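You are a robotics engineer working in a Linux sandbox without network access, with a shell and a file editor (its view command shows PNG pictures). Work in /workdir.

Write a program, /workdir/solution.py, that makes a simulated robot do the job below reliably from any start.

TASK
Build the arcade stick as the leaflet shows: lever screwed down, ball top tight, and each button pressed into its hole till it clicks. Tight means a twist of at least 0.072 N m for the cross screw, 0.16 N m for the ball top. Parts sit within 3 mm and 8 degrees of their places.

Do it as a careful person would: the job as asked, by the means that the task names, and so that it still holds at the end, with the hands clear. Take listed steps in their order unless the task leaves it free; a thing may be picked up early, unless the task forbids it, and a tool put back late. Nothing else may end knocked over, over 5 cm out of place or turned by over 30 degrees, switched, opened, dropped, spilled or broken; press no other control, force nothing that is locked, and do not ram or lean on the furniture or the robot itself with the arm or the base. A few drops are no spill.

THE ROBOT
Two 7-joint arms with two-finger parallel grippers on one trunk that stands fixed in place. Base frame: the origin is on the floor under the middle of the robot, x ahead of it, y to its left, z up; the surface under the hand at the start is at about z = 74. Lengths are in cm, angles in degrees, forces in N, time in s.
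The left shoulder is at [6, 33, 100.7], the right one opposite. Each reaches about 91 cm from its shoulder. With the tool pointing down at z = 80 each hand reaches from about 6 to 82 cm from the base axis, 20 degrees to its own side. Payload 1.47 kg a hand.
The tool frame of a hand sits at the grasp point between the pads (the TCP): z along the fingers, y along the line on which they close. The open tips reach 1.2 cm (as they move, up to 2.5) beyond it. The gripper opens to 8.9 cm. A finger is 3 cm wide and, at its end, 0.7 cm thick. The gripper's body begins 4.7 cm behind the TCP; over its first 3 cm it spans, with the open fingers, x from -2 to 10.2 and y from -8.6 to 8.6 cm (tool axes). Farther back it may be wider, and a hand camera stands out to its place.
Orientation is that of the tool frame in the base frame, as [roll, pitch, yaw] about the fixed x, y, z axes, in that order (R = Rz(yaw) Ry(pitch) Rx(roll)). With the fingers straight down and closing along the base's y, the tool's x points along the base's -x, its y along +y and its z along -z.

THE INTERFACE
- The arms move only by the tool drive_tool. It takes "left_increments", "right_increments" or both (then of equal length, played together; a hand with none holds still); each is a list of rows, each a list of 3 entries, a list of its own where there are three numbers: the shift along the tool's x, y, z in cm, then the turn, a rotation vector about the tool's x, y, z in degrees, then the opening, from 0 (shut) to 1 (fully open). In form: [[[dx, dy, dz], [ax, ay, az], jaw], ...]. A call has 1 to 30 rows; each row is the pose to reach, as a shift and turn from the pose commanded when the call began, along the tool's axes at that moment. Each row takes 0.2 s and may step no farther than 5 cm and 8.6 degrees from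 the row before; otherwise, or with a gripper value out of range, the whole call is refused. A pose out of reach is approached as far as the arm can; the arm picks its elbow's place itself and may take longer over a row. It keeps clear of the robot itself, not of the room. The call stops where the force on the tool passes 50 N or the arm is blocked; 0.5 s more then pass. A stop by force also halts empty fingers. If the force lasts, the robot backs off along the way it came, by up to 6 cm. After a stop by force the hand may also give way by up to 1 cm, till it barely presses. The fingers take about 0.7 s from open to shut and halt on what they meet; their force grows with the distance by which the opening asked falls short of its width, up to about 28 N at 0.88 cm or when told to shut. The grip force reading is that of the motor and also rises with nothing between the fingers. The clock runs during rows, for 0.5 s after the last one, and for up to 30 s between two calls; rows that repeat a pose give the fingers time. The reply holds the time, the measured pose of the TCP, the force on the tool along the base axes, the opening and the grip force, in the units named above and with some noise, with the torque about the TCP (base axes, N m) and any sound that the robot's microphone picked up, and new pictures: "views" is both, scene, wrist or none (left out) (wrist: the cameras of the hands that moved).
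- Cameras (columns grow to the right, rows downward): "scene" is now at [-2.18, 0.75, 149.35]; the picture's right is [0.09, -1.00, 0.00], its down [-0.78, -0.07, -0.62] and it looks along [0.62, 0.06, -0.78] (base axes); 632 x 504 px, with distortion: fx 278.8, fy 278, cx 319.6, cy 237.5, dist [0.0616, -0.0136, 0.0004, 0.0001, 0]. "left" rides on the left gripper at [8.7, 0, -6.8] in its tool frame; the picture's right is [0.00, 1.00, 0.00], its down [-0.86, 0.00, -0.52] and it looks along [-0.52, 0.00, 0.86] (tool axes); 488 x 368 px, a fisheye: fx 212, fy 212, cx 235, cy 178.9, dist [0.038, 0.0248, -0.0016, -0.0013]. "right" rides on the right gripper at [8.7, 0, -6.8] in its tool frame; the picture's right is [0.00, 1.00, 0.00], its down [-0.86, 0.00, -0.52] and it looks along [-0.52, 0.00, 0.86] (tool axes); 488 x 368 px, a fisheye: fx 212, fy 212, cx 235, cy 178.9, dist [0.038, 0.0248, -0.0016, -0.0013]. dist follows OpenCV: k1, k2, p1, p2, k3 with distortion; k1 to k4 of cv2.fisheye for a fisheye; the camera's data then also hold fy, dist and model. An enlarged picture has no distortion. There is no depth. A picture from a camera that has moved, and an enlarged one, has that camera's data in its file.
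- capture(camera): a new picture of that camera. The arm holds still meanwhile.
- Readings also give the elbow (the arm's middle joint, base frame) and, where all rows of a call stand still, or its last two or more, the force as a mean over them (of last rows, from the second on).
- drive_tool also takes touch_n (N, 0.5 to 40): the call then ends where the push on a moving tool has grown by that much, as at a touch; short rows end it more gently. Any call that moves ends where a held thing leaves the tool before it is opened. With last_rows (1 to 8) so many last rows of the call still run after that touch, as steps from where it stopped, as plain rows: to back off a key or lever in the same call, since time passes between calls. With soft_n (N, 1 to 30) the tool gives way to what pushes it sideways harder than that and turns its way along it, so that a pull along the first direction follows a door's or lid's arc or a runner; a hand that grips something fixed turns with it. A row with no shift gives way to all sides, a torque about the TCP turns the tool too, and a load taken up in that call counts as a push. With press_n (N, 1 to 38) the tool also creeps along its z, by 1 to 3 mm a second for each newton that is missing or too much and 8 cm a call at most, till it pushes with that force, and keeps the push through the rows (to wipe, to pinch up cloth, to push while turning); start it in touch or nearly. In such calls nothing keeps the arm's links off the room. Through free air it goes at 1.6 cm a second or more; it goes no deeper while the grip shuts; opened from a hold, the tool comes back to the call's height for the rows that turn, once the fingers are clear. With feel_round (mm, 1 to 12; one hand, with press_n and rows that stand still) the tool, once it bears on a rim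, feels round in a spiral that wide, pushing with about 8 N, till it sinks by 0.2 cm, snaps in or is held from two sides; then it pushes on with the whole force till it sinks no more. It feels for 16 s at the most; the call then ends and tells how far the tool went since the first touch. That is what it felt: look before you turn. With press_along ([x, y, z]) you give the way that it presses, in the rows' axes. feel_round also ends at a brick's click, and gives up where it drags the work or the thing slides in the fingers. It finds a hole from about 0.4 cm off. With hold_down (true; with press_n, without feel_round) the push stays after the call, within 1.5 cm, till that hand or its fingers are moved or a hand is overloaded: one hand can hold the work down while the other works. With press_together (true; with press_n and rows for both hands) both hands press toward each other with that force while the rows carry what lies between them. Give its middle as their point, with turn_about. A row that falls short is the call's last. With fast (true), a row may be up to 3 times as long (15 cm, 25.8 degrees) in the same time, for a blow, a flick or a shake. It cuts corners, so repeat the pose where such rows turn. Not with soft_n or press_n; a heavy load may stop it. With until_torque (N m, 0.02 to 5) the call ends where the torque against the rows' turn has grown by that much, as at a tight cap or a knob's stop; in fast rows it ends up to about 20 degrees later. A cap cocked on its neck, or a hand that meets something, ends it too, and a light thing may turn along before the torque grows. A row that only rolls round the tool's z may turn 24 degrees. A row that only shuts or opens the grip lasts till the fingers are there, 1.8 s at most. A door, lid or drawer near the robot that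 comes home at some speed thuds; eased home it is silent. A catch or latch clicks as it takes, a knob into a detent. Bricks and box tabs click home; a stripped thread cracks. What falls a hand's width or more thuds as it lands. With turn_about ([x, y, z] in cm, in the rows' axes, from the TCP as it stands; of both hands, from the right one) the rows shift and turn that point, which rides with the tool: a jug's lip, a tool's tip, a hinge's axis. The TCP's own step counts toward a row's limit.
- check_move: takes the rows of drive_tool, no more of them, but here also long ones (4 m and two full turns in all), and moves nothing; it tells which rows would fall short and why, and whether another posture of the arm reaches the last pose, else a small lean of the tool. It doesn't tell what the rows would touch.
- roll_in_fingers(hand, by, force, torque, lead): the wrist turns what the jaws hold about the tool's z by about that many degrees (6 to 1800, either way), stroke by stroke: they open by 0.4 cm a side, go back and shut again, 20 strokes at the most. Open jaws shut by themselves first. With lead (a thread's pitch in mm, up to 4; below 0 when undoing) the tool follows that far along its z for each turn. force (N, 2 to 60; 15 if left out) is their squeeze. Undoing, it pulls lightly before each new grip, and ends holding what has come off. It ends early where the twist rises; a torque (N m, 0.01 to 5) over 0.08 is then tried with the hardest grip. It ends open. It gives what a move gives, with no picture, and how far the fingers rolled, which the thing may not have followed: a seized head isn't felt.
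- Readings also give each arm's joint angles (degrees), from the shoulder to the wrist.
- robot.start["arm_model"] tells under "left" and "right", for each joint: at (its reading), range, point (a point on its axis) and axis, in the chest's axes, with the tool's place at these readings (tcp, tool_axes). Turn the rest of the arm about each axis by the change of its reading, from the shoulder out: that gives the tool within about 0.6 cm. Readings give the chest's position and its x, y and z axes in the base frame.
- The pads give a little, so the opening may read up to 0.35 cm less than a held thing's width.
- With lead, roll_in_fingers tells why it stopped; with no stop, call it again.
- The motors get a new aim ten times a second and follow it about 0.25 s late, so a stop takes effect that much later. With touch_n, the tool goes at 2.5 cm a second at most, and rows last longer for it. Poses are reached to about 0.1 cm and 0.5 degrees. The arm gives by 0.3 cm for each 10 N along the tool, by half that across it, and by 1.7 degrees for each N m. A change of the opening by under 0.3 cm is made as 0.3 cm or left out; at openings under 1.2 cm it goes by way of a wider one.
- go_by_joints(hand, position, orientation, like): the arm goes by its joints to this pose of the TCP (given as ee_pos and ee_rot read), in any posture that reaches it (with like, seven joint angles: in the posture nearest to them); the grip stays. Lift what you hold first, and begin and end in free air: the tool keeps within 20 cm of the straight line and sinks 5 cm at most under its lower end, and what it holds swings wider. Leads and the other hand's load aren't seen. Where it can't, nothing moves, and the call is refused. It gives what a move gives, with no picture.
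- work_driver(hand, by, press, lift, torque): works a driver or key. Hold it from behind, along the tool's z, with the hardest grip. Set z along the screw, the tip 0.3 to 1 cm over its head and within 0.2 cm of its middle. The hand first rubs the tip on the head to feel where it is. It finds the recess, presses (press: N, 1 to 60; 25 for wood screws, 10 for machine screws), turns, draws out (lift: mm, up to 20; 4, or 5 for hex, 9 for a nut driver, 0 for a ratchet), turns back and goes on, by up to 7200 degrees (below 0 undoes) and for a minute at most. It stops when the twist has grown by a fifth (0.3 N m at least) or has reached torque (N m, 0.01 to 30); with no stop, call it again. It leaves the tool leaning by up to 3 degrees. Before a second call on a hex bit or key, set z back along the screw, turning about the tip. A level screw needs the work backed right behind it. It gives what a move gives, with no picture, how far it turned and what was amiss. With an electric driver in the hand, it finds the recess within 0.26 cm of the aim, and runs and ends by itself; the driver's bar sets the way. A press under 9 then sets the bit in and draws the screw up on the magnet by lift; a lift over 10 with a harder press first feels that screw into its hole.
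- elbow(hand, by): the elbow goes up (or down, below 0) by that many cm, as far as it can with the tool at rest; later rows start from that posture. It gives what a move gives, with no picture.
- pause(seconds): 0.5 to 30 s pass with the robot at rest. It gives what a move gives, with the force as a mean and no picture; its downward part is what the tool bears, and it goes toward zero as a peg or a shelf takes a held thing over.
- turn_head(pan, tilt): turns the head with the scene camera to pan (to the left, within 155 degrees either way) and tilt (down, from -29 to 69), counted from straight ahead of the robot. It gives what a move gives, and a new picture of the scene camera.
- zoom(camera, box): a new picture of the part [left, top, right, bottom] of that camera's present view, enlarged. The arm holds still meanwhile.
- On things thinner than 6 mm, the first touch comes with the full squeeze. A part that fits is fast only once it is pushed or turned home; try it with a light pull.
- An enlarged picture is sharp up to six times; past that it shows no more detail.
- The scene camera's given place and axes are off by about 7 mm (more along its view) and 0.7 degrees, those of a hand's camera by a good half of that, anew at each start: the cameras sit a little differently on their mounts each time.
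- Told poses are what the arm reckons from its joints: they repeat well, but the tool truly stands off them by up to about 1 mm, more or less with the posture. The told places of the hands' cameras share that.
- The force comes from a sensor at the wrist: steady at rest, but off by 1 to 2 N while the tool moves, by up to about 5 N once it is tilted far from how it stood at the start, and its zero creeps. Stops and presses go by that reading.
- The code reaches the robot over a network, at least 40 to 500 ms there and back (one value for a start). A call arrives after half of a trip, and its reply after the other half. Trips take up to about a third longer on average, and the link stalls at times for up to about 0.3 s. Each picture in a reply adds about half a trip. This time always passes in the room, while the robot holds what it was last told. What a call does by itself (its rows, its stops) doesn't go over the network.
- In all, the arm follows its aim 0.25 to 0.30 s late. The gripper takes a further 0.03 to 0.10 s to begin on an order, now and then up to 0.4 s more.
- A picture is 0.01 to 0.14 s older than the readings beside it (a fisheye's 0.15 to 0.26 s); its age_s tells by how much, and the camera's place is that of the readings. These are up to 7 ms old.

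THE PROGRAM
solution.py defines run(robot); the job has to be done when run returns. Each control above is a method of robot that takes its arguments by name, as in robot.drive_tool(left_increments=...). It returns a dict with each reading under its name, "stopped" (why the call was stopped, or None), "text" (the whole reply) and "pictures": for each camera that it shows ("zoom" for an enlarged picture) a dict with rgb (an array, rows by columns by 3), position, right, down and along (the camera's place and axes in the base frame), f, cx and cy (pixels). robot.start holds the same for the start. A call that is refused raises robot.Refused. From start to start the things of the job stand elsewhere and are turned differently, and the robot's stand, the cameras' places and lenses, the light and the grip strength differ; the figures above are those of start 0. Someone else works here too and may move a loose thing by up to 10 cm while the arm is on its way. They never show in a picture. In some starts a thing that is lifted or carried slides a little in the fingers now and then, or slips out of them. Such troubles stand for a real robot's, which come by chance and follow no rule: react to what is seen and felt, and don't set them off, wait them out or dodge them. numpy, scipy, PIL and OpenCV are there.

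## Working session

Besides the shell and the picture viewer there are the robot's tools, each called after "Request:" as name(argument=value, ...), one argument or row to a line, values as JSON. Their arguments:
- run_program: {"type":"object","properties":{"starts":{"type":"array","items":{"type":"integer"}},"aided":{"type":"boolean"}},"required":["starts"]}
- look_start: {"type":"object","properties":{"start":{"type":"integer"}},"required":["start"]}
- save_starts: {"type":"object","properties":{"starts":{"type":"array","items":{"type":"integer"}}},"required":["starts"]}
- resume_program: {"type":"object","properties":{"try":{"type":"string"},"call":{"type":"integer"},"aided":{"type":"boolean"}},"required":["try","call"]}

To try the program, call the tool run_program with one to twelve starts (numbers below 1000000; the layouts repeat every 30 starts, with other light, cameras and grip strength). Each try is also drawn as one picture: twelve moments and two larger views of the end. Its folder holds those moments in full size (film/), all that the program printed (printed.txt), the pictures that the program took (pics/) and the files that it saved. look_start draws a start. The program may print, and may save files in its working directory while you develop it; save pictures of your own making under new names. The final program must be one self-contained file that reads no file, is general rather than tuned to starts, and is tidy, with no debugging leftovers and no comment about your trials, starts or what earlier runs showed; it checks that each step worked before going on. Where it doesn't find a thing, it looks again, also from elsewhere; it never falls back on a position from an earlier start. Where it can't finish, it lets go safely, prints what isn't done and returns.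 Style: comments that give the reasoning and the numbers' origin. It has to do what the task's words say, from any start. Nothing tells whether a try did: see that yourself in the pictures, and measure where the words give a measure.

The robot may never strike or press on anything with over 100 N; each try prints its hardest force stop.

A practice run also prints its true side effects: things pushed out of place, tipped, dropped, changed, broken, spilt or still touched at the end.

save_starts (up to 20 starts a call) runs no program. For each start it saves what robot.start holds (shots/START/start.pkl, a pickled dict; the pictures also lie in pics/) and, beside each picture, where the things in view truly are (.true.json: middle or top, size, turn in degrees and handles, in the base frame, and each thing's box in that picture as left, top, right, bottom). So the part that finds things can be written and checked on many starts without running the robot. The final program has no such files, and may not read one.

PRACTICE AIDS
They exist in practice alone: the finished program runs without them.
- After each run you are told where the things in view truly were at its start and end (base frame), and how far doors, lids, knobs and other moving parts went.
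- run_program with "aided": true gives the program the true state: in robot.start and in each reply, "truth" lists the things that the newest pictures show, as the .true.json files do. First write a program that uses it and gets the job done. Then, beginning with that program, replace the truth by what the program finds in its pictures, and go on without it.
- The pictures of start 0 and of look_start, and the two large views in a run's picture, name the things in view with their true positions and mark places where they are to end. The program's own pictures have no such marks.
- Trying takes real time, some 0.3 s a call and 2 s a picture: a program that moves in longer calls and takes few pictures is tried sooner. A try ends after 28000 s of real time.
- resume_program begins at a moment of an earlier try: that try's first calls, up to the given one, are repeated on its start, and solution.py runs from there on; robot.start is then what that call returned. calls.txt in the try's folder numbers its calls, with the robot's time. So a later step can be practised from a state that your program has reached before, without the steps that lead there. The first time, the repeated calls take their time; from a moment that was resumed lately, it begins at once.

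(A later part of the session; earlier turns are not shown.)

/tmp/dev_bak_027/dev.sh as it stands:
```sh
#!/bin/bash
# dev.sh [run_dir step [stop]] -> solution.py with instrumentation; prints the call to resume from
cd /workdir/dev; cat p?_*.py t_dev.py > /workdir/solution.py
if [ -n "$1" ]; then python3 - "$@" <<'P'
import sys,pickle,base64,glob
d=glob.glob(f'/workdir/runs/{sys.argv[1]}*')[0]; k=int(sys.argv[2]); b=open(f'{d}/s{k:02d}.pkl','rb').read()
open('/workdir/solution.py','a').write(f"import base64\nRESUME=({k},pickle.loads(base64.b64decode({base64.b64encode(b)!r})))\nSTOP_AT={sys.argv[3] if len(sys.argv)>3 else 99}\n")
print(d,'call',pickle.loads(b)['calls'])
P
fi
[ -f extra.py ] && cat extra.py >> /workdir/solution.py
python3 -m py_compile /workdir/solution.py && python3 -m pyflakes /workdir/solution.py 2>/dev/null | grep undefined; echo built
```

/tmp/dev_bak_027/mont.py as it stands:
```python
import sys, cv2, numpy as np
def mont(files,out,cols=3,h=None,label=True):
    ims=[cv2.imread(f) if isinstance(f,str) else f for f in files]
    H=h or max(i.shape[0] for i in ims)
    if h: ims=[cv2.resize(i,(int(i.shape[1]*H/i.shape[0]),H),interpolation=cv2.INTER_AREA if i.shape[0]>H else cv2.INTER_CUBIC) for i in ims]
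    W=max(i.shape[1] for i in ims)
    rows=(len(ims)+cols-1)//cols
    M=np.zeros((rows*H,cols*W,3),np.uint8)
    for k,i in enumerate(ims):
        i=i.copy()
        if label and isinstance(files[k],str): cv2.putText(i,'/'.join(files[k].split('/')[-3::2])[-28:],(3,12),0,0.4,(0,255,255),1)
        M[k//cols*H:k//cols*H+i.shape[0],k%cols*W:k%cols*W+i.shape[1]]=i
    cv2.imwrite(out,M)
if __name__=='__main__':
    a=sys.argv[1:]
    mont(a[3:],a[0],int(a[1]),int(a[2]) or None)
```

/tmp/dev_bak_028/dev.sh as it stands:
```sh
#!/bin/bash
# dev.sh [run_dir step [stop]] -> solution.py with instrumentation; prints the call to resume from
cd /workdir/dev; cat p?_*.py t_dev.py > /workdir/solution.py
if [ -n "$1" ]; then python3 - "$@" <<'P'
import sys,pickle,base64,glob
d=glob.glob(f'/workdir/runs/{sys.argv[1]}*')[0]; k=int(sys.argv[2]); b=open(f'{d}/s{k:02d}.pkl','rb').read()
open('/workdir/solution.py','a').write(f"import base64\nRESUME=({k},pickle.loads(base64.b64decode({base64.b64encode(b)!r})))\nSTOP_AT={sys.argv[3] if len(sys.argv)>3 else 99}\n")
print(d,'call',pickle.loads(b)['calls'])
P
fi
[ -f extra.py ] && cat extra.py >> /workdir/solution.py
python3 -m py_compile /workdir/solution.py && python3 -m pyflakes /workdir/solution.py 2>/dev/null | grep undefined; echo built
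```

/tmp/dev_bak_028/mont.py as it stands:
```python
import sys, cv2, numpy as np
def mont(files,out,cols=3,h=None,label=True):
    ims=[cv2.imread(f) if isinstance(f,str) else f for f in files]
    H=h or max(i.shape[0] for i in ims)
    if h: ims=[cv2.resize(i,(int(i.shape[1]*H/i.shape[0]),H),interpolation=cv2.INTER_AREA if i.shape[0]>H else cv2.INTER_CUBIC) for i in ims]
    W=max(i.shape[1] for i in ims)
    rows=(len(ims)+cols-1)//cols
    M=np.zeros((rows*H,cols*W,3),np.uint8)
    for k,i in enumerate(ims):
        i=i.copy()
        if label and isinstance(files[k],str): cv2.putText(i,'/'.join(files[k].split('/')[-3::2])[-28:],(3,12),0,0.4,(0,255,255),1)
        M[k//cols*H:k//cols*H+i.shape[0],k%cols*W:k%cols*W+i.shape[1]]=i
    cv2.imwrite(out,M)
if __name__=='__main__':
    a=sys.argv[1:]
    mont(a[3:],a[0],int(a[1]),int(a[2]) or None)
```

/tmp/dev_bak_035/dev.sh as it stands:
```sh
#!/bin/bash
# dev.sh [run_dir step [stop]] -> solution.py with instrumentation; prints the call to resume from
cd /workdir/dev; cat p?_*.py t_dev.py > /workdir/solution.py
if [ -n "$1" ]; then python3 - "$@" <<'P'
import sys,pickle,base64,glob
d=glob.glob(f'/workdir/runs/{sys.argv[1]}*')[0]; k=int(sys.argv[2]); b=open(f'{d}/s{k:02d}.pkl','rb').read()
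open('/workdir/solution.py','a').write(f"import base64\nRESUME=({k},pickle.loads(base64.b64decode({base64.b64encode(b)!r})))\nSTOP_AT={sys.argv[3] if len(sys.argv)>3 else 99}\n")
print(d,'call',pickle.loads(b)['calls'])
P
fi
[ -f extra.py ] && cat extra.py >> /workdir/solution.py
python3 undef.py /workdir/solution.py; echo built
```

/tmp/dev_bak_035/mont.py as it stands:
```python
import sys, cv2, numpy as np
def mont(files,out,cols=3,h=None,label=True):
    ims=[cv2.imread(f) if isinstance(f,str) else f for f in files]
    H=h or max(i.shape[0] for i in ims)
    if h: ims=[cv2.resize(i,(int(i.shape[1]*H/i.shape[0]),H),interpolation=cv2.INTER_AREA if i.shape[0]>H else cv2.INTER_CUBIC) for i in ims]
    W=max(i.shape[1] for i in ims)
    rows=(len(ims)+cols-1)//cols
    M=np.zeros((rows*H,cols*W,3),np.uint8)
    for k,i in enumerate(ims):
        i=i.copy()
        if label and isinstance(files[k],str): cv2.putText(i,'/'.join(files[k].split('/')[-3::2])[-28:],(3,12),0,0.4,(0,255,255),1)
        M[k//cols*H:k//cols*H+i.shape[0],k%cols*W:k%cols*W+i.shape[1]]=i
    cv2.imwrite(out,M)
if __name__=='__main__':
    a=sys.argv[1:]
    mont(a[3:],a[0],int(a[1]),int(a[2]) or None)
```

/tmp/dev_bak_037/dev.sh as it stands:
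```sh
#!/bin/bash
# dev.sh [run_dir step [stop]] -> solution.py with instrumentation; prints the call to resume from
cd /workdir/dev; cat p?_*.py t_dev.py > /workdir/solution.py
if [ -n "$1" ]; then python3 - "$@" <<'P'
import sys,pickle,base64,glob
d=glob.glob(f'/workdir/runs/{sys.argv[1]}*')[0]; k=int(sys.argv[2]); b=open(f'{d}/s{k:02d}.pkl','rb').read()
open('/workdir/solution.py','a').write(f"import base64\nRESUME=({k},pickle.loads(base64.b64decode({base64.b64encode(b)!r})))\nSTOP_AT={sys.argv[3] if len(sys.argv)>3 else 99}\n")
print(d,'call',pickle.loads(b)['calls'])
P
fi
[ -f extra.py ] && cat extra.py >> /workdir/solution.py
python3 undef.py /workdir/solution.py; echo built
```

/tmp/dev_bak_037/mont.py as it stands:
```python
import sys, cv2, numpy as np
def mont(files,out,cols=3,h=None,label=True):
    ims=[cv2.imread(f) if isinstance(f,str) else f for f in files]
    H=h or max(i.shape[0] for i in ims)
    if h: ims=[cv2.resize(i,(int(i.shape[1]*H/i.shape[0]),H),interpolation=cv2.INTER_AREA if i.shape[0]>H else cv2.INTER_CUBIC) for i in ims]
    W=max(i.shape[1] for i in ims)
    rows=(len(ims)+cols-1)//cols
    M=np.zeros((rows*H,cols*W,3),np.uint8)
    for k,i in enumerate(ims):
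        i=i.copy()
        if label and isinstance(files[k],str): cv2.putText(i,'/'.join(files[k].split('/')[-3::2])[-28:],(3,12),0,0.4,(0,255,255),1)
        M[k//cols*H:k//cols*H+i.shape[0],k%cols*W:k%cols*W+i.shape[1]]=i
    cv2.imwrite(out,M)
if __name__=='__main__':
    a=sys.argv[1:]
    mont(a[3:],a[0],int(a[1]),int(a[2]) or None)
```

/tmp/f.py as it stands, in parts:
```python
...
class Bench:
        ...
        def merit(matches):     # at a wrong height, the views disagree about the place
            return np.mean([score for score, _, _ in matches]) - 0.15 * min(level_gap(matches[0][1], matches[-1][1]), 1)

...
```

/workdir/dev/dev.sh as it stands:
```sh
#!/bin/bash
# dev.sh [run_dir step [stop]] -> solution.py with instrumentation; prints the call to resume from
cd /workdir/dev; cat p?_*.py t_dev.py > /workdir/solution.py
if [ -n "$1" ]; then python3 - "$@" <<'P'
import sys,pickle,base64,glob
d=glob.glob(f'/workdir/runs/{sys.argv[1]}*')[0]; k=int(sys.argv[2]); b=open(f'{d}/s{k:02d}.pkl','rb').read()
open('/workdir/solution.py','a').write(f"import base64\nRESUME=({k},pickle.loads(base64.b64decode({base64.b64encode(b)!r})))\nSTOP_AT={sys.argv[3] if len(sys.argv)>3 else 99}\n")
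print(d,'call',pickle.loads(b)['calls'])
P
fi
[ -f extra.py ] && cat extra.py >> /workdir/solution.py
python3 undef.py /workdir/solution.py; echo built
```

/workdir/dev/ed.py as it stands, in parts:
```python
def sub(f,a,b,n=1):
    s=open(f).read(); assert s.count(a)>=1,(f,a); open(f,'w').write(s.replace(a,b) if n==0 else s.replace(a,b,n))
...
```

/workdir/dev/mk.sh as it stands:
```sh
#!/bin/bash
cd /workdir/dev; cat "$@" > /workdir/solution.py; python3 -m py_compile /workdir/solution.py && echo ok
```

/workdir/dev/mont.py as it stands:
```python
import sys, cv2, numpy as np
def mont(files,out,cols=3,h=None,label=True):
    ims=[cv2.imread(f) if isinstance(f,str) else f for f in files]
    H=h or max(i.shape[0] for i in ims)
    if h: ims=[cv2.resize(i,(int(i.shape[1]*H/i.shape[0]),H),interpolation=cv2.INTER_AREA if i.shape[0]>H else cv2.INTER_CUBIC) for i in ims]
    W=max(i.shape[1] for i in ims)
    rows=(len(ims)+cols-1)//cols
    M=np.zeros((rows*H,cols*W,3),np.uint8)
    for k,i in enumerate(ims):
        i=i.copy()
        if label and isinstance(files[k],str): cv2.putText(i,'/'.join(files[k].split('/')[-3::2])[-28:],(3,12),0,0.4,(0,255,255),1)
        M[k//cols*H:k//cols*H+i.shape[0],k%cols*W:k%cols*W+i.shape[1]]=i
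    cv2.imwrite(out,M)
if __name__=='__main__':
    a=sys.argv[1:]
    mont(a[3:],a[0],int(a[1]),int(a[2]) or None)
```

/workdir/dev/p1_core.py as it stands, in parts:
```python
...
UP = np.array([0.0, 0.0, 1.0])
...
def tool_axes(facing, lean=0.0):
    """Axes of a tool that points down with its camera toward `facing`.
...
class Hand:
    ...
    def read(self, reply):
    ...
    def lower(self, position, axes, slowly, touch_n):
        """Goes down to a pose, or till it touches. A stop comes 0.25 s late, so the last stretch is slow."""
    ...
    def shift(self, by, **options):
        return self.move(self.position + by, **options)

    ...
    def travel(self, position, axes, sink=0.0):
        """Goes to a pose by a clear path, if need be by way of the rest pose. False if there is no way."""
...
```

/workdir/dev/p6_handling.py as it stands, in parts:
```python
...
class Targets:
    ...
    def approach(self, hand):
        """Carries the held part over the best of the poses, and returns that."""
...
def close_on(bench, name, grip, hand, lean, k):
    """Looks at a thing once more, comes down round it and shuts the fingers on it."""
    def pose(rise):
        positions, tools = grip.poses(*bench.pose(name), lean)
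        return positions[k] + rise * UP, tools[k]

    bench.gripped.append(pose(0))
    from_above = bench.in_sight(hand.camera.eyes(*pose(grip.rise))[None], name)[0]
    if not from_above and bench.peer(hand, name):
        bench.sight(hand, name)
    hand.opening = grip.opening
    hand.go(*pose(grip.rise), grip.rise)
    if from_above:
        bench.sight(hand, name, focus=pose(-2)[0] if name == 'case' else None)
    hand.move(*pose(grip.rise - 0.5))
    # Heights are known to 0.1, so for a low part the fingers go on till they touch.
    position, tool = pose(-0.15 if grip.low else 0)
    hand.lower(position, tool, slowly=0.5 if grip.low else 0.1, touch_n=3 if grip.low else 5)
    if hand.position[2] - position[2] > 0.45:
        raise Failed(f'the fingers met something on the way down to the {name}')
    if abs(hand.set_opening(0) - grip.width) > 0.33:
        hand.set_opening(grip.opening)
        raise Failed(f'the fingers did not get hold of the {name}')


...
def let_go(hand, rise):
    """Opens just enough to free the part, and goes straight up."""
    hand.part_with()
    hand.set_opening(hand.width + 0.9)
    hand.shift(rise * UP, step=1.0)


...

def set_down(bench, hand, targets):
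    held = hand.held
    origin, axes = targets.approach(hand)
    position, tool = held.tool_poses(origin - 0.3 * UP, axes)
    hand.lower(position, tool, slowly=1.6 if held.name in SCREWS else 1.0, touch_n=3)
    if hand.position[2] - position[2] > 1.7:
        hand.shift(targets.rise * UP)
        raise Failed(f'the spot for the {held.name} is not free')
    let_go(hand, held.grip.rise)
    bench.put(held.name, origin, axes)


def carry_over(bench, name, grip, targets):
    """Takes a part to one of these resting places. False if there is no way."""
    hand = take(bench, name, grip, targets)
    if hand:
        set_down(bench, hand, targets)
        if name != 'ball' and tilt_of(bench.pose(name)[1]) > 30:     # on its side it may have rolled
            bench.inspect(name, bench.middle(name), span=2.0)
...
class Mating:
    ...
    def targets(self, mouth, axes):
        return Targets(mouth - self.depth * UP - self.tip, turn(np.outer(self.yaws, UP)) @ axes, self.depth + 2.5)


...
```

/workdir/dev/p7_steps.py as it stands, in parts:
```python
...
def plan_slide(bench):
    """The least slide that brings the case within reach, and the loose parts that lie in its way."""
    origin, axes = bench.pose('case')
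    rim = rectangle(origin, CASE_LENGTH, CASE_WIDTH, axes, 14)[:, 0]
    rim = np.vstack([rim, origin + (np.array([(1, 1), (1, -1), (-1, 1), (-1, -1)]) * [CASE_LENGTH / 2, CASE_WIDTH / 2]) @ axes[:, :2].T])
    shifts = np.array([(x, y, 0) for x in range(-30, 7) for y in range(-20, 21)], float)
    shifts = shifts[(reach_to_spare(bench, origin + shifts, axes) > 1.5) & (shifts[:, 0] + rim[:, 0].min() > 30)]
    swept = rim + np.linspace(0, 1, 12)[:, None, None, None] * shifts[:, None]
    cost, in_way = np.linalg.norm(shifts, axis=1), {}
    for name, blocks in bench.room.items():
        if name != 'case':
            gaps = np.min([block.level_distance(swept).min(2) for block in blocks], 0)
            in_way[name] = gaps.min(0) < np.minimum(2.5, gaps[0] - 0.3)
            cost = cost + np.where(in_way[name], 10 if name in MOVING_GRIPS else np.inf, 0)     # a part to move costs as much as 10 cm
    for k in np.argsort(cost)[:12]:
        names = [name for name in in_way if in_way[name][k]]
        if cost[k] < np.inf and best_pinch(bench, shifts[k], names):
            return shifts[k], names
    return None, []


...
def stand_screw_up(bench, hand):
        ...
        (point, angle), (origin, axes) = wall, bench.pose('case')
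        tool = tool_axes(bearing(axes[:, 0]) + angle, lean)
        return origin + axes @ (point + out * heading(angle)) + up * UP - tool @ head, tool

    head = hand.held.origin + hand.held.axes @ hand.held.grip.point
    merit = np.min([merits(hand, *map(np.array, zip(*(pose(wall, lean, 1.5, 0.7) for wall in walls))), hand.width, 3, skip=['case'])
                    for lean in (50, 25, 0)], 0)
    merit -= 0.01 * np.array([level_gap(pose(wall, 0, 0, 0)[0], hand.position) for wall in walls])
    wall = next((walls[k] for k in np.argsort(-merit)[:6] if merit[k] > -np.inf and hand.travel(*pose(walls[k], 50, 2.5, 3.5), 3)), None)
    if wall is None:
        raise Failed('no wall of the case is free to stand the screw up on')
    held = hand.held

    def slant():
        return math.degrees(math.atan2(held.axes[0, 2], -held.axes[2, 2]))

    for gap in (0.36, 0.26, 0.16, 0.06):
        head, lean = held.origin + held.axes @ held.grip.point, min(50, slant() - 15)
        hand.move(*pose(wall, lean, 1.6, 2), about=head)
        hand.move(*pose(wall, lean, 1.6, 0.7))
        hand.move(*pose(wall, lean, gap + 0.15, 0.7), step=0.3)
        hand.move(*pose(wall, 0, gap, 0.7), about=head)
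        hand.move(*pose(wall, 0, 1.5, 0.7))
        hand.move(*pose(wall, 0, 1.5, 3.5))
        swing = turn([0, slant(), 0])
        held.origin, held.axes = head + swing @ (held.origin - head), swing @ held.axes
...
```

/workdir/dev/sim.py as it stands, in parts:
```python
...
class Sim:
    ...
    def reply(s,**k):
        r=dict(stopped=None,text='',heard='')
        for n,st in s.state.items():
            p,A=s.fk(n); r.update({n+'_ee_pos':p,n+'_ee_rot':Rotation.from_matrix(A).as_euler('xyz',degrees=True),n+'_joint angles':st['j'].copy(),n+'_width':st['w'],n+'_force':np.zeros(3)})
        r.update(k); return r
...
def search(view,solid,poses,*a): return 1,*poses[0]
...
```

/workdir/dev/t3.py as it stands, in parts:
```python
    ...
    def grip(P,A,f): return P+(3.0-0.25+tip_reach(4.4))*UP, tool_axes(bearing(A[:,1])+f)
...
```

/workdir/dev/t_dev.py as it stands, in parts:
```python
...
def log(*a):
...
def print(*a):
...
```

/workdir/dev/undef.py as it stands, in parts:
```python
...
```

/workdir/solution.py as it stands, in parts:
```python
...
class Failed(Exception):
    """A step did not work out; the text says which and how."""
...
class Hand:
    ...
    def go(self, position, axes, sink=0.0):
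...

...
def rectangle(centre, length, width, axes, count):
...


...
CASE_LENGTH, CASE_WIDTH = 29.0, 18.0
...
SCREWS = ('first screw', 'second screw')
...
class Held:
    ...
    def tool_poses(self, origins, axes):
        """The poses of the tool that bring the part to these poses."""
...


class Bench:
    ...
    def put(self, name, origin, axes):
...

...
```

```bash
cd /workdir && python3 dev/mont.py /tmp/m.png 2 600 runs/055_start250/dbg_right.png runs/055_start250/dbg_scene.png && echo ok; python3 - <<'E'
import glob,re
for f in sorted(glob.glob('/workdir/runs/0[345]*_start*/log.txt')):
    s=int(re.search(r'start(\d+)',f)[1])
    if s%30==10:
        L=open(f).read().splitlines()
        for i,l in enumerate(L):
            if 'grip' in l and 'screw' in l: print(f[14:26],L[i-1][-60:],l[-70:])
E
```

```text
ok
035_start130  first screw #12 q 0.40 err [ 0.01 -0.    0.1 ] tilt 80.0/80 2s]  grip first screw r lean 15 reach 74 w 0.94 at [75.66 -6.99 76.83]
035_start130  346s]   lower touch off [-0.08 -0.01  0.11] F [0.  0.1 0.6] 48s]  grip first screw l lean 0 reach 42 w 0.86 at [34.84  1.94 76.52]
035_start130  407s]   lower touch off [ 0.01 -0.1   0.11] F [0.  0.4 0.6] 9s]  grip second screw l lean 0 reach 59 w 0.86 at [62.57 17.48 76.51]
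040_start190  321s]   lower touch off [0.03 0.03 0.11] F [-0.2  0.7  0.8] 23s]  grip first screw l lean 0 reach 59 w 0.87 at [62.5  17.65 76.53]
040_start190 0s]   lower touch off [ 0.07 -0.05  0.22] F [-0.1 -0.4  0.1] s]  grip second screw r lean 15 reach 74 w 0.93 at [75.67 -7.17 76.85]
040_start190 0s]   lower touch off [-0.02  0.04  0.08] F [-0.6  0.8  0.4] 2s]  grip second screw l lean 0 reach 42 w 0.87 at [34.9   1.86 76.53]
054_start250  257s]   lower touch off [0.03 0.05 0.06] F [-1.  -0.1  1.5] 59s]  grip first screw l lean 0 reach 59 w 0.87 at [62.54 17.74 76.55]
054_start250  325s]   lower touch off [ 0.04 -0.06  0.48] F [0.2 0.1 0.9] s]  grip second screw r lean 15 reach 74 w 2.39 at [75.77 -7.15 77.12]
054_start250 1s]   lower touch off [ 0.01 -0.04  0.51] F [-0.1  0.   1. ] s]  grip second screw r lean 15 reach 74 w 2.45 at [75.76 -7.12 77.12]
054_start250  671s]   lower touch off [-0.02 -0.05  0.5 ] F [0.  0.2 0.2] s]  grip second screw r lean 15 reach 74 w 2.39 at [75.75 -7.21 77.15]
054_start250 5s]   lower touch off [ 0.01 -0.07  0.52] F [-0.4  0.5  0.8] s]  grip second screw r lean 15 reach 74 w 2.36 at [75.65 -7.13 77.13]
055_start250 .1  77.1 ] [0.3 0.  5.4] [-0.11, 0.03, 0.0] [0.   0.   0.05] s]  grip second screw r lean 15 reach 74 w 2.39 at [75.82 -7.1  77.1 ]
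```

View /tmp/m.png

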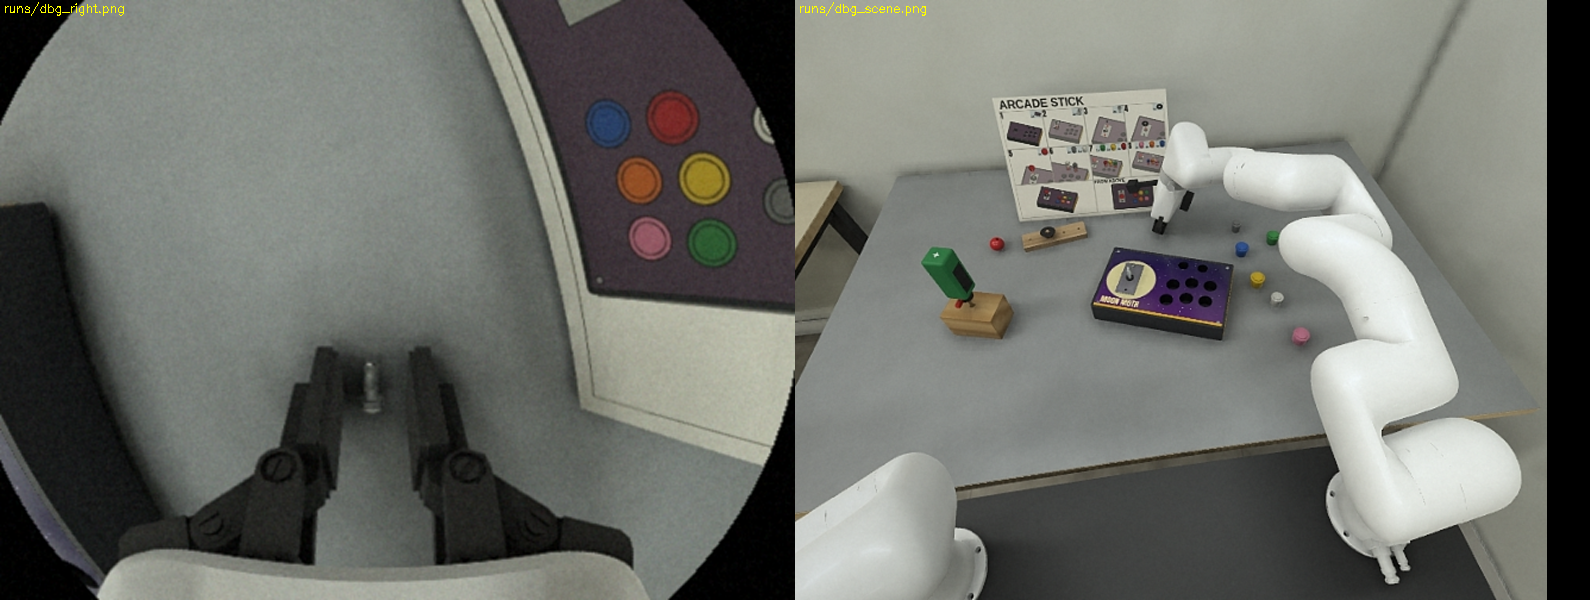

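```bash
cd /workdir/dev && cat > extra.py <<'E'
def probe(bench, name):
    for h, places in ((bench.right, [((75.7,-11),68,15),((73,-11),68,15),((78,-11),68,15),((72,-15),10,0),((72,-15),10,15),((38,-20),10,0),((38,-20),68,15)]), (bench.left, [((72,6),-20,0),((38,20),-20,0)])):
        for (x,y),f,lean in places:
            tool = tool_axes(f, lean); h.opening = 2.4
            low = (np.array([[-1.5,0,2.54],[1.5,0,2.54]]) @ tool.T)[:,2].min()
            p = np.array([x,y,74-low])
            if not h.travel(p+3*UP, tool, 3): log('no way', x, y); continue
            h.lower(p-0.4*UP, tool, slowly=1.0, touch_n=3)
            log('PROBE', h.name, x, y, f, lean, 'dz', round(h.position[2]-p[2],2), h.joints, h.reply[h.name+'_wrist_torque'], h.force)
            h.shift(3*UP)
    raise SystemExit
set_screw_in = probe
E
./dev.sh 054_start250 4 5
```

```text
/workdir/runs/054_start250 call 210
built
```

Request:
resume_program(
  try="054_start250",
  call=210,
  aided=true,
)

```text
start 250: the program ran to its end; ended at 383 s after 42 calls; force stops 0; side effects: none; picture: runs/056_start250/film.png
truly, at the start (base frame, cm): arcade stick case middle [52.9, -5.6, 76.6], turned -109.0 degrees; joystick lever middle [53.6, 21.2, 77.7], turned 152.0 degrees; dust washer middle [75.9, 22.0, 76.9], turned -78.0 degrees; ball top middle [74.4, 34.7, 75.6], turned 37.0 degrees; pink push button middle [37.9, -32.7, 75.6], turned -60.0 degrees; white push button middle [48.0, -30.5, 75.6], turned 48.0 degrees; green push button middle [67.2, -35.1, 75.6], turned -30.0 degrees; blue push button middle [64.3, -26.3, 75.6], turned 92.0 degrees; red push button middle [57.1, -42.9, 75.6], turned 107.0 degrees; grey push button middle [72.8, -26.9, 75.6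], turned -121.0 degrees; orange push button middle [58.9, -50.6, 75.6], turned -6.0 degrees; yellow push button middle [54.1, -27.6, 75.6], turned 17.0 degrees; electric cross screwdriver middle [51.4, 34.7, 89.9], turned -105.0 degrees; way bar (green end pushed in: it drives in; red: o middle [50.9, 34.8, 84.8], slid to 0.5 (shut -0.5, open 0.5); electric cross screwdriver shaft middle [51.4, 34.7, 79.5], turned to -0.0 degrees (shut 0.0, open 360.0); tool block middle [51.5, 34.7, 77.5], turned -105.0 degrees
truly, at the end (base frame, cm): arcade stick case middle [52.9, -5.6, 76.6], turned -109.0 degrees; joystick lever middle [55.6, 2.0, 79.9], turned 70.0 degrees; dust washer middle [75.9, 22.0, 76.9], turned -78.0 degrees; cross screw middle [75.7, -7.0, 74.3], turned 12.0 degrees; cross screw middle [58.9, 0.9, 79.5], turned 128.0 degrees; ball top middle [74.4, 34.7, 75.6], turned 37.0 degrees; pink push button middle [37.9, -32.7, 75.6], turned -60.0 degrees; white push button middle [48.0, -30.5, 75.6], turned 48.0 degrees; green push button middle [67.2, -35.1, 75.6], turned -30.0 degrees; blue push button middle [64.3, -26.3, 75.6], turned 92.0 degrees; red push button middle [57.1, -42.9, 75.6], turned 107.0 degrees; grey push button middle [72.8, -26.9, 75.6], turned -121.0 degrees; orange push button middle [58.9, -50.6, 75.6], turned -6.0 degrees; yellow push button middle [54.1, -27.6, 75.6], turned 17.0 degrees; electric cross screwdriver shaft middle [51.4, 34.7, 79.5], turned to -0.0 degrees (shut 0.0, open 360.0); tool block middle [51.5, 34.7, 77.5], turned -105.0 degrees
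truly, parts that move: way bar (green end pushed in: it drives in; red: o slides from -5 (shut) to 5 (open) mm: 5 at the start, 5 to 5 on the way, 5 at the end; electric cross screwdriver shaft turns from 0 (shut) to 360 (open) degrees: -0 at the start, -0 to -0 on the way, -0 at the end
```

```bash
cd /workdir && grep -E "PROBE|no way" runs/056_start250/log.txt | cut -c1-300
```

```text
[217 322s] PROBE right 75.7 -11 68 15 dz 0.29 [  5.3  62.   16.7  59.3  -3.   50.9 -54.4] [0.0, 0.1, 0.02] [0.7 0.  0.7]
[221 327s] PROBE right 73 -11 68 15 dz 0.25 [  3.8  55.4  17.2  71.8  -2.5  45.4 -53.4] [0.04, 0.05, 0.01] [-0.1 -0.4  0.7]
[225 333s] PROBE right 78 -11 68 15 dz 0.28 [  7.3  70.8  16.2  42.5  -3.3  58.9 -54.9] [-0.03, 0.09, 0.02] [0.2 0.1 0.7]
[229 339s] PROBE right 72 -15 10 0 dz 0.25 [15.  56.8  0.4 64.1 -0.4 59.   5.4] [-0.01, 0.05, 0.0] [0.5 0.1 0.2]
[233 345s] PROBE right 72 -15 10 15 dz 0.23 [16.1 46.2 -0.6 87.7 -1.9 31.5  7.2] [0.03, 0.06, 0.01] [ 0.1 -0.4  0.5]
[237 352s] PROBE right 38 -20 10 0 dz 0.1 [ 19.1   2.2   3.  154.7  -0.6  23.   12.5] [-0.02, 0.03, 0.0] [0.2 0.1 0.4]
[241 358s] PROBE right 38 -20 68 15 dz 0.12 [ 32.2  -0.1  -8.8 159.2  46.4  14.8 -88.5] [-0.06, 0.06, 0.0] [0.2 0.3 0.8]
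[247 374s] PROBE left 72 6 -20 0 dz -0.03 [ 13.7  69.6  21.5  43.6 -21.2  69.7   9.3] [0.01, -0.08, 0.02] [-0.6  0.   0.4]
[251 381s] PROBE left 38 20 -20 0 dz -0.01 [ -8.9   2.7  30.3 154.9  -3.   22.6   4.1] [0.05, -0.06, 0.03] [-0.4 -0.3  0.2]
```

```bash
cd /workdir && python3 - <<'E'
import glob,re,numpy as np
out=[]
for f in sorted(glob.glob('/workdir/runs/0[345]*_start*/log.txt')):
    L=open(f).read().splitlines()
    inb=False;seq=[];hand=None;case=None
    for i,l in enumerate(L):
        if 'STEP' in l:
            if inb and seq: out.append((f[14:26],hand,seq))
            inb='screw_ball_on' in l; seq=[]
        if inb:
            m=re.search(r'sight (\w) case.*err \[(.*?)\]',l)
            if m: hand=m[1]; case=float(m[2].split()[2])
            m=re.search(r'lower (\w+) off \[(.*?)\]',l)
            if m and 'case' in L[i-1]: seq.append((round(0.7-float(m[2].split()[2]),2),case))
for o in out: print(*o)
E
```

```text
035_start130 l [(0.43, 0.01)]
035_start138 l [(0.48, 0.0)]
035_start139 l [(0.47, 0.01)]
035_start140 l [(0.44, 0.04)]
035_start141 l [(0.46, 0.04)]
035_start142 l [(0.47, 0.03)]
038_start145 l [(0.47, 0.04)]
038_start147 l [(0.43, -0.01)]
038_start148 l [(0.43, 0.05)]
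038_start149 l [(0.44, 0.03)]
038_start153 l [(0.47, 0.02)]
038_start158 l [(0.45, 0.02)]
038_start169 l [(0.42, 0.01)]
038_start173 l [(0.48, 0.01)]
040_start183 l [(0.45, 0.02)]
040_start184 r [(0.49, 0.02)]
040_start190 l [(0.46, 0.01)]
040_start195 r [(0.44, 0.01)]
040_start197 l [(0.45, 0.01)]
040_start199 l [(0.42, 0.02)]
040_start201 l [(0.48, 0.03)]
040_start203 l [(-0.02, 0.02), (0.44, 0.01)]
040_start204 l [(0.11, 0.06), (0.51, 0.05)]
040_start205 l [(0.43, -0.0)]
040_start206 l [(0.46, 0.02)]
040_start208 l [(-0.07, 0.02), (0.41, 0.03)]
041_start210 l [(0.47, 0.02)]
041_start211 l [(-0.01, 0.03), (0.39, 0.02)]
041_start212 l [(0.43, 0.0)]
041_start215 r [(0.44, 0.02)]
041_start216 r [(0.0, -0.0), (0.01, 0.01), (-0.08, 0.01), (-0.02, 0.01), (-0.05, 0.02), (-0.13, 0.0), (-0.17, 0.01), (0.46, 0.02)]
041_start217 r [(0.44, 0.05)]
041_start218 l [(0.47, 0.02)]
041_start219 l [(0.44, 0.01)]
041_start222 r [(0.43, 0.03)]
041_start223 l [(0.05, -0.01), (0.48, -0.01)]
041_start224 l [(0.45, 0.03)]
044_start226 l [(0.42, -0.01)]
044_start234 l [(0.47, 0.03)]
044_start237 l [(0.47, 0.05)]
```

```bash
cd /workdir && cat runs/0[345]*_start*/printed.txt | grep -h Setback | sed -E 's/(first|second) screw/screw/; s/(white|grey|red|yellow|green|blue|orange|pink)/BUTTON/; s/(left|right)/X/' | cut -c1-100 | sort | uniq -c | sort -rn; ls -d runs/0[345]*_start* | wc -l; grep -l "driver has slipped\|lever has slipped" runs/0[345]*/printed.txt
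```

```text
     21 Setback: the BUTTON cannot be carried to its place.
     10 Setback: neither hand can get at the screw.
      9 Setback: the screw is nowhere to be seen.
      9 Setback: the BUTTON is not where it was.
      8 Setback: the lever is not where it was.
      6 Setback: the screw cannot be carried to its place.
      6 Setback: the fingers met something on the way down to the screw.
      5 Setback: the screw has slipped out of the fingers.
      5 Setback: the screw cannot be taken so that it reaches its place.
      5 Setback: the lever has slipped out of the fingers.
      5 Setback: the X hand finds no clear way.
      4 Setback: neither hand can get at the BUTTON.
      3 Setback: the screw has not dropped into its place.
      3 Setback: the BUTTON has slipped out of the fingers.
      2 Setback: the screw would not go in.
      2 Setback: the screw is not where it was.
      2 Setback: the screw could not be driven home.
      2 Setback: the fingers met something on the way down to the BUTTON.
      2 Setback: the ball cannot be carried to its place.
      2 Setback: the X arm would come down on something.
      2 Setback: test.
      1 Setback: the spot for the lever is not free.
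      1 Setback: the spot for the ball is not free.
      1 Setback: the lever would not go in.
      1 Setback: the fingers did not get hold of the screw.
      1 Setback: the driver does not sit in the fingers as it should.
      1 Setback: the case is nowhere to be seen.
      1 Setback: the ball is not where it was.
      1 Setback: the X hand cannot get out of the way.
      1 Setback: the BUTTON is nowhere to be seen.
      1 Setback: the BUTTON has not dropped into its place.
105
runs/038_start149/printed.txt
runs/041_start216/printed.txt
runs/041_start221/printed.txt
runs/054_start221/printed.txt
```

```bash
cd /workdir/dev && rm -f extra.py && cat ed.py && python3 - <<'E'
from ed import sub
sub('p6_handling.py', '''    # Heights are known to 0.1, so for a low part the fingers go on till they touch.
    position, tool = pose(-0.15 if grip.low else 0)
    hand.lower(position, tool, slowly=0.5 if grip.low else 0.1, touch_n=3 if grip.low else 5)
    if hand.position[2] - position[2] > 0.45:
''', '''    # Stretched far, the arm may be 0.3 wrong about its height, so for a low part the fingers go on till they touch.
    position, tool = pose(0)
    beyond, slowly, touch_n, leeway = (0.4, 0.9, 3, 0.6) if grip.low else (0, 0.1, 5, 0.45)
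    hand.lower(position - beyond * UP, tool, slowly, touch_n)
    if hand.position[2] - position[2] > leeway:
''')
sub('p6_handling.py', '''def set_down(bench, hand, targets):
    held = hand.held
    origin, axes = targets.approach(hand)
    position, tool = held.tool_poses(origin - 0.3 * UP, axes)
    hand.lower(position, tool, slowly=1.6 if held.name in SCREWS else 1.0, touch_n=3)
    if hand.position[2] - position[2] > 1.7:
        hand.shift(targets.rise * UP)
        raise Failed(f'the spot for the {held.name} is not free')
    let_go(hand, held.grip.rise)
    bench.put(held.name, origin, axes)
''', '''def set_down(bench, hand, targets):
    """Lowers the held part onto one of these resting places, and lets it go."""
    held, early = hand.held, []
    for _ in range(3):
        origin, axes = targets.approach(hand)
        position, tool = held.tool_poses(origin - 0.3 * UP, axes)
        hand.lower(position, tool, slowly=1.6 if held.name in SCREWS else 1.0, touch_n=3)
        short = hand.position[2] - position[2]
        # An early touch may be on something unseen. If it is as early at another spot, the part has slid in the fingers.
        if short < 1.7 or any(abs(short - before) < 0.4 for before in early):
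            let_go(hand, held.grip.rise)
            bench.put(held.name, origin, axes)
            return
        early.append(short)
        hand.shift(targets.rise * UP)
        targets.bonus = np.where(np.linalg.norm(targets.origins - origin, axis=1) < 5, -np.inf, targets.bonus)
    raise Failed(f'no spot is free for the {held.name}')
''')
sub('p7_steps.py', '''    rim = rectangle(origin, CASE_LENGTH, CASE_WIDTH, axes, 14)[:, 0]
    rim = np.vstack([rim, origin + (np.array([(1, 1), (1, -1), (-1, 1), (-1, -1)]) * [CASE_LENGTH / 2, CASE_WIDTH / 2]) @ axes[:, :2].T])
''', '''    corners = np.array([(1, 1), (1, -1), (-1, 1), (-1, -1)]) * [CASE_LENGTH / 2, CASE_WIDTH / 2]
    rim = np.vstack([rectangle(origin, CASE_LENGTH, CASE_WIDTH, axes, 14)[:, 0], origin + corners @ axes[:, :2].T])
''')
sub('p7_steps.py', '''    wall = next((walls[k] for k in np.argsort(-merit)[:6] if merit[k] > -np.inf and hand.travel(*pose(walls[k], 50, 2.5, 3.5), 3)), None)
''', '''    best = [walls[k] for k in np.argsort(-merit)[:6] if merit[k] > -np.inf]
    wall = next((wall for wall in best if hand.travel(*pose(wall, 50, 2.5, 3.5), 3)), None)
''')
sub('p7_steps.py', '''    for gap in (0.36, 0.26, 0.16, 0.06):
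''', '''    for gap in (0.36, 0.17, 0.06, -0.05):       # once at rest it sticks, and the arm gives by 0.2 before it turns again
''')
E
./mk.sh p?_*.py; python3 undef.py /workdir/solution.py 1; awk 'length>130' /workdir/solution.py | wc -l
```

```text
def sub(f,a,b,n=1):
    s=open(f).read(); assert s.count(a)>=1,(f,a); open(f,'w').write(s.replace(a,b) if n==0 else s.replace(a,b,n))
def between(f,a,b,new):
    s=open(f).read(); i=s.index(a); j=s.index(b,i) if b else len(s); open(f,'w').write(s[:i]+new+s[j:])
ok
unused ['run']
12
```

```bash
cd /workdir && for r in 038_start149 041_start216 041_start221; do echo == $r; grep -n -B7 -A1 "lever has slipped" runs/$r/log.txt | cut -c1-170; grep -c . runs/$r/printed.txt; tail -1 runs/$r/printed.txt; done; echo; grep -h "grip lever.* w 0\.[789]" runs/0[345]*/log.txt | wc -l; grep -A2 "grip lever.* w 0\.[789]" runs/0[345]*/log.txt | grep "lower" | cut -c1-130; cat dev/p3_parts.py | grep -n -i "lever" 
```

```text
== 038_start149
16-[172 270s]  sight l case #11 q 0.92 err [0.08 0.1  0.07] tilt 0.0/0 yaw -0.6
17-[175 275s]  grip case l lean 0 reach 60 w 7.34 at [59.08  5.37 79.  ]
18-[180 283s]  sight l case #12 q 1.00 err [0.02 0.14 0.03] tilt 0.0/0 yaw -0.1
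19-[180 283s] STEP set_lever_in lever (real 286)
20-[184 287s]  sight l lever #13 q 0.83 err [0.05 0.06 0.02] tilt 0.0/0 yaw -0.0
21-[187 293s]  grip lever l lean 0 reach 57 w 4.39 at [62.48 25.65 78.76]
22-[188 296s] !! drive_tool stopped in row 12 (left hand): the held thing left the tool; the commanded pose is now the measured one None
23:[188 296s] Setback: the lever has slipped out of the fingers.
24-[274 383s]  sight l driver #14 q 0.74 err [-0.05  0.1   0.04] tilt 0.0/0 tip [-0.15  0.1   0.04] yaw -0.2
3
The arcade stick is built.
== 041_start216
14-[174 300s]  sight r case #12 q 0.87 err [-0.05 -0.    0.06] tilt 0.0/0 yaw 0.2
15-[177 305s]  grip case r lean 0 reach 47 w 7.13 at [46.77 -9.82 78.95]
16-[182 311s]  sight r case #13 q 1.00 err [-0.01 -0.05  0.06] tilt 0.0/0 yaw -0.1
17-[182 311s] STEP set_lever_in lever (real 311)
18-[188 322s]  sight l lever #14 q 0.86 err [-0.01  0.06  0.01] tilt 0.0/0 yaw 0.0
19-[191 328s]  grip lever l lean 0 reach 54 w 4.39 at [59.82 28.49 78.7 ]
20-[192 330s] !! drive_tool stopped in row 7 (left hand): the held thing left the tool; the commanded pose is now the measured one None
21:[192 330s] Setback: the lever has slipped out of the fingers.
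22-[200 338s] !! drive_tool None thud
--
27-[315 514s]  inspect first screw [56.29 22.1  74.35] True #20 q 0.47 err [ 0.07 -0.08  0.01] tilt 80.0/80
28-[323 530s]  inspect second screw [77.5   6.31 74.35] True #22 q 0.54 err [0.03 0.01 0.11] tilt 80.0/80
29-[323 530s]  survey []
30-[327 540s]  sight l lever #23 q 0.86 err [0.01 0.01 0.07] tilt 0.0/0 yaw 0.0
31-[330 545s]  grip lever l lean 15 reach 26 w 0.87 at [27.91 46.98 81.55]
32-[334 556s] !! drive_tool stopped in row 3 (left hand): the held thing left the tool; the commanded pose is now the measured one None
33-[334 556s]  set down [ 50.97 -26.94  85.49]
34:[334 556s] Setback: the lever has slipped out of the fingers.
35-[421 660s]  sight l driver #24 q 0.68 err [-0.01  0.04  0.05] tilt 0.0/0 tip [-0.11  0.04  0.05] yaw 0.0
3
The arcade stick is built.
== 041_start221
9-[138 207s]  survey []
10-[138 207s] STEP bring_case_within_reach (real 237)
11-[138 207s]  slide (array([-16.,   4.,   0.]), ['lever', 'first screw'])
12-[145 224s]  sight r lever #10 q 0.85 err [-0.03 -0.03  0.06] tilt 0.0/0 yaw -0.5
13-[148 229s]  grip lever r lean 0 reach 62 w 0.87 at [56.47  3.48 81.46]
14-[151 233s] !! drive_tool stopped in row 6 (right hand): the held thing left the tool; the commanded pose is now the measured one None
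15-[151 233s]  set down [41.75 -7.24 85.32]
16:[151 233s] Setback: the lever has slipped out of the fingers.
17-[237 325s]  sight l driver #11 q 0.81 err [0.06 0.03 0.02] tilt 0.0/0 tip [-0.04 -0.07  0.02] yaw -0.3
4
Setback: the first screw would not go in.

22
runs/035_start135/log.txt-[155 238s]   lower touch off [ 0.12 -0.03  0.36] F [-0.1  0.4 -0.4]
runs/035_start141/log.txt-[151 252s]   lower touch off [ 0.04 -0.    1.05] F [0.4 0.3 0. ]
runs/038_start146/log.txt-[151 249s]   lower touch off [ 0.06 -0.03  0.31] F [0.7 0.4 0.4]
runs/038_start147/log.txt-[143 268s]   lower touch off [0.01 0.   0.33] F [ 0.2  0.4 -0.2]
runs/038_start153/log.txt-[149 270s]   lower touch off [0.1  0.09 0.35] F [-0.2  0.3 -0.2]
runs/038_start158/log.txt-[151 243s]   lower touch off [ 0.09 -0.01  0.32] F [-0.3  0.2 -0.2]
runs/038_start165/log.txt-[154 246s]   lower touch off [ 0.09 -0.02  0.45] F [-0.3 -0.7  0.2]
runs/040_start183/log.txt-[143 213s]   lower touch off [0.01 0.03 0.34] F [-0.5  0.9  0.3]
runs/040_start195/log.txt-[155 253s]   lower touch off [-0.03 -0.04  0.31] F [0.3 0.3 0.1]
runs/040_start197/log.txt-[155 257s]   lower touch off [-0.13 -0.03  0.31] F [ 0.4 -0.3  0.5]
runs/040_start201/log.txt-[150 287s]   lower touch off [ 0.05 -0.11  0.24] F [0.7 0.3 0.1]
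runs/040_start206/log.txt-[204 290s]   lower touch off [0.06 0.01 0.28] F [0.3 0.3 1. ]
runs/041_start215/log.txt-[152 241s]   lower touch off [ 0.07 -0.01  0.26] F [-0.4  0.2 -0.2]
runs/041_start218/log.txt-[151 242s]   lower touch off [0.   0.03 0.3 ] F [ 0.2 -0.2  0.1]
runs/041_start219/log.txt-[164 259s]   lower touch off [ 0.12 -0.03  0.31] F [0.5 0.4 0.4]
runs/041_start221/log.txt-[293 450s]   lower touch off [0.07 0.03 0.46] F [-0.3  0.5  0. ]
runs/044_start237/log.txt-[147 286s]   lower touch off [ 0.06 -0.08  0.31] F [-0.1 -0.7 -0.2]
runs/054_start221/log.txt-[153 232s]   lower touch off [0.05 0.06 2.12] F [-0.9  0.8  0.6]
runs/054_start221/log.txt-[432 633s]   lower touch off [0.09 0.02 0.45] F [-0.1  0.   0.6]
runs/054_start251/log.txt-[157 244s]   lower touch off [0.01 0.02 0.36] F [-0.1 -0.2  0.8]
6:# The case's frame lies in the middle of its top, with x from the lever's end to the buttons' end.
22:    if 'lever' not in filled:
29:# The lever's frame lies under its foot, with y along the plate.
31:LEVER_HEIGHT = 7.4
34:LEVER = Solid([(PLATE_TOP, 3.45, 0.9), (3.45, 6.35, 0.45), (6.35, LEVER_HEIGHT, 0.3)], [(3.45, 0.9), (6.35, 0.45)],
```

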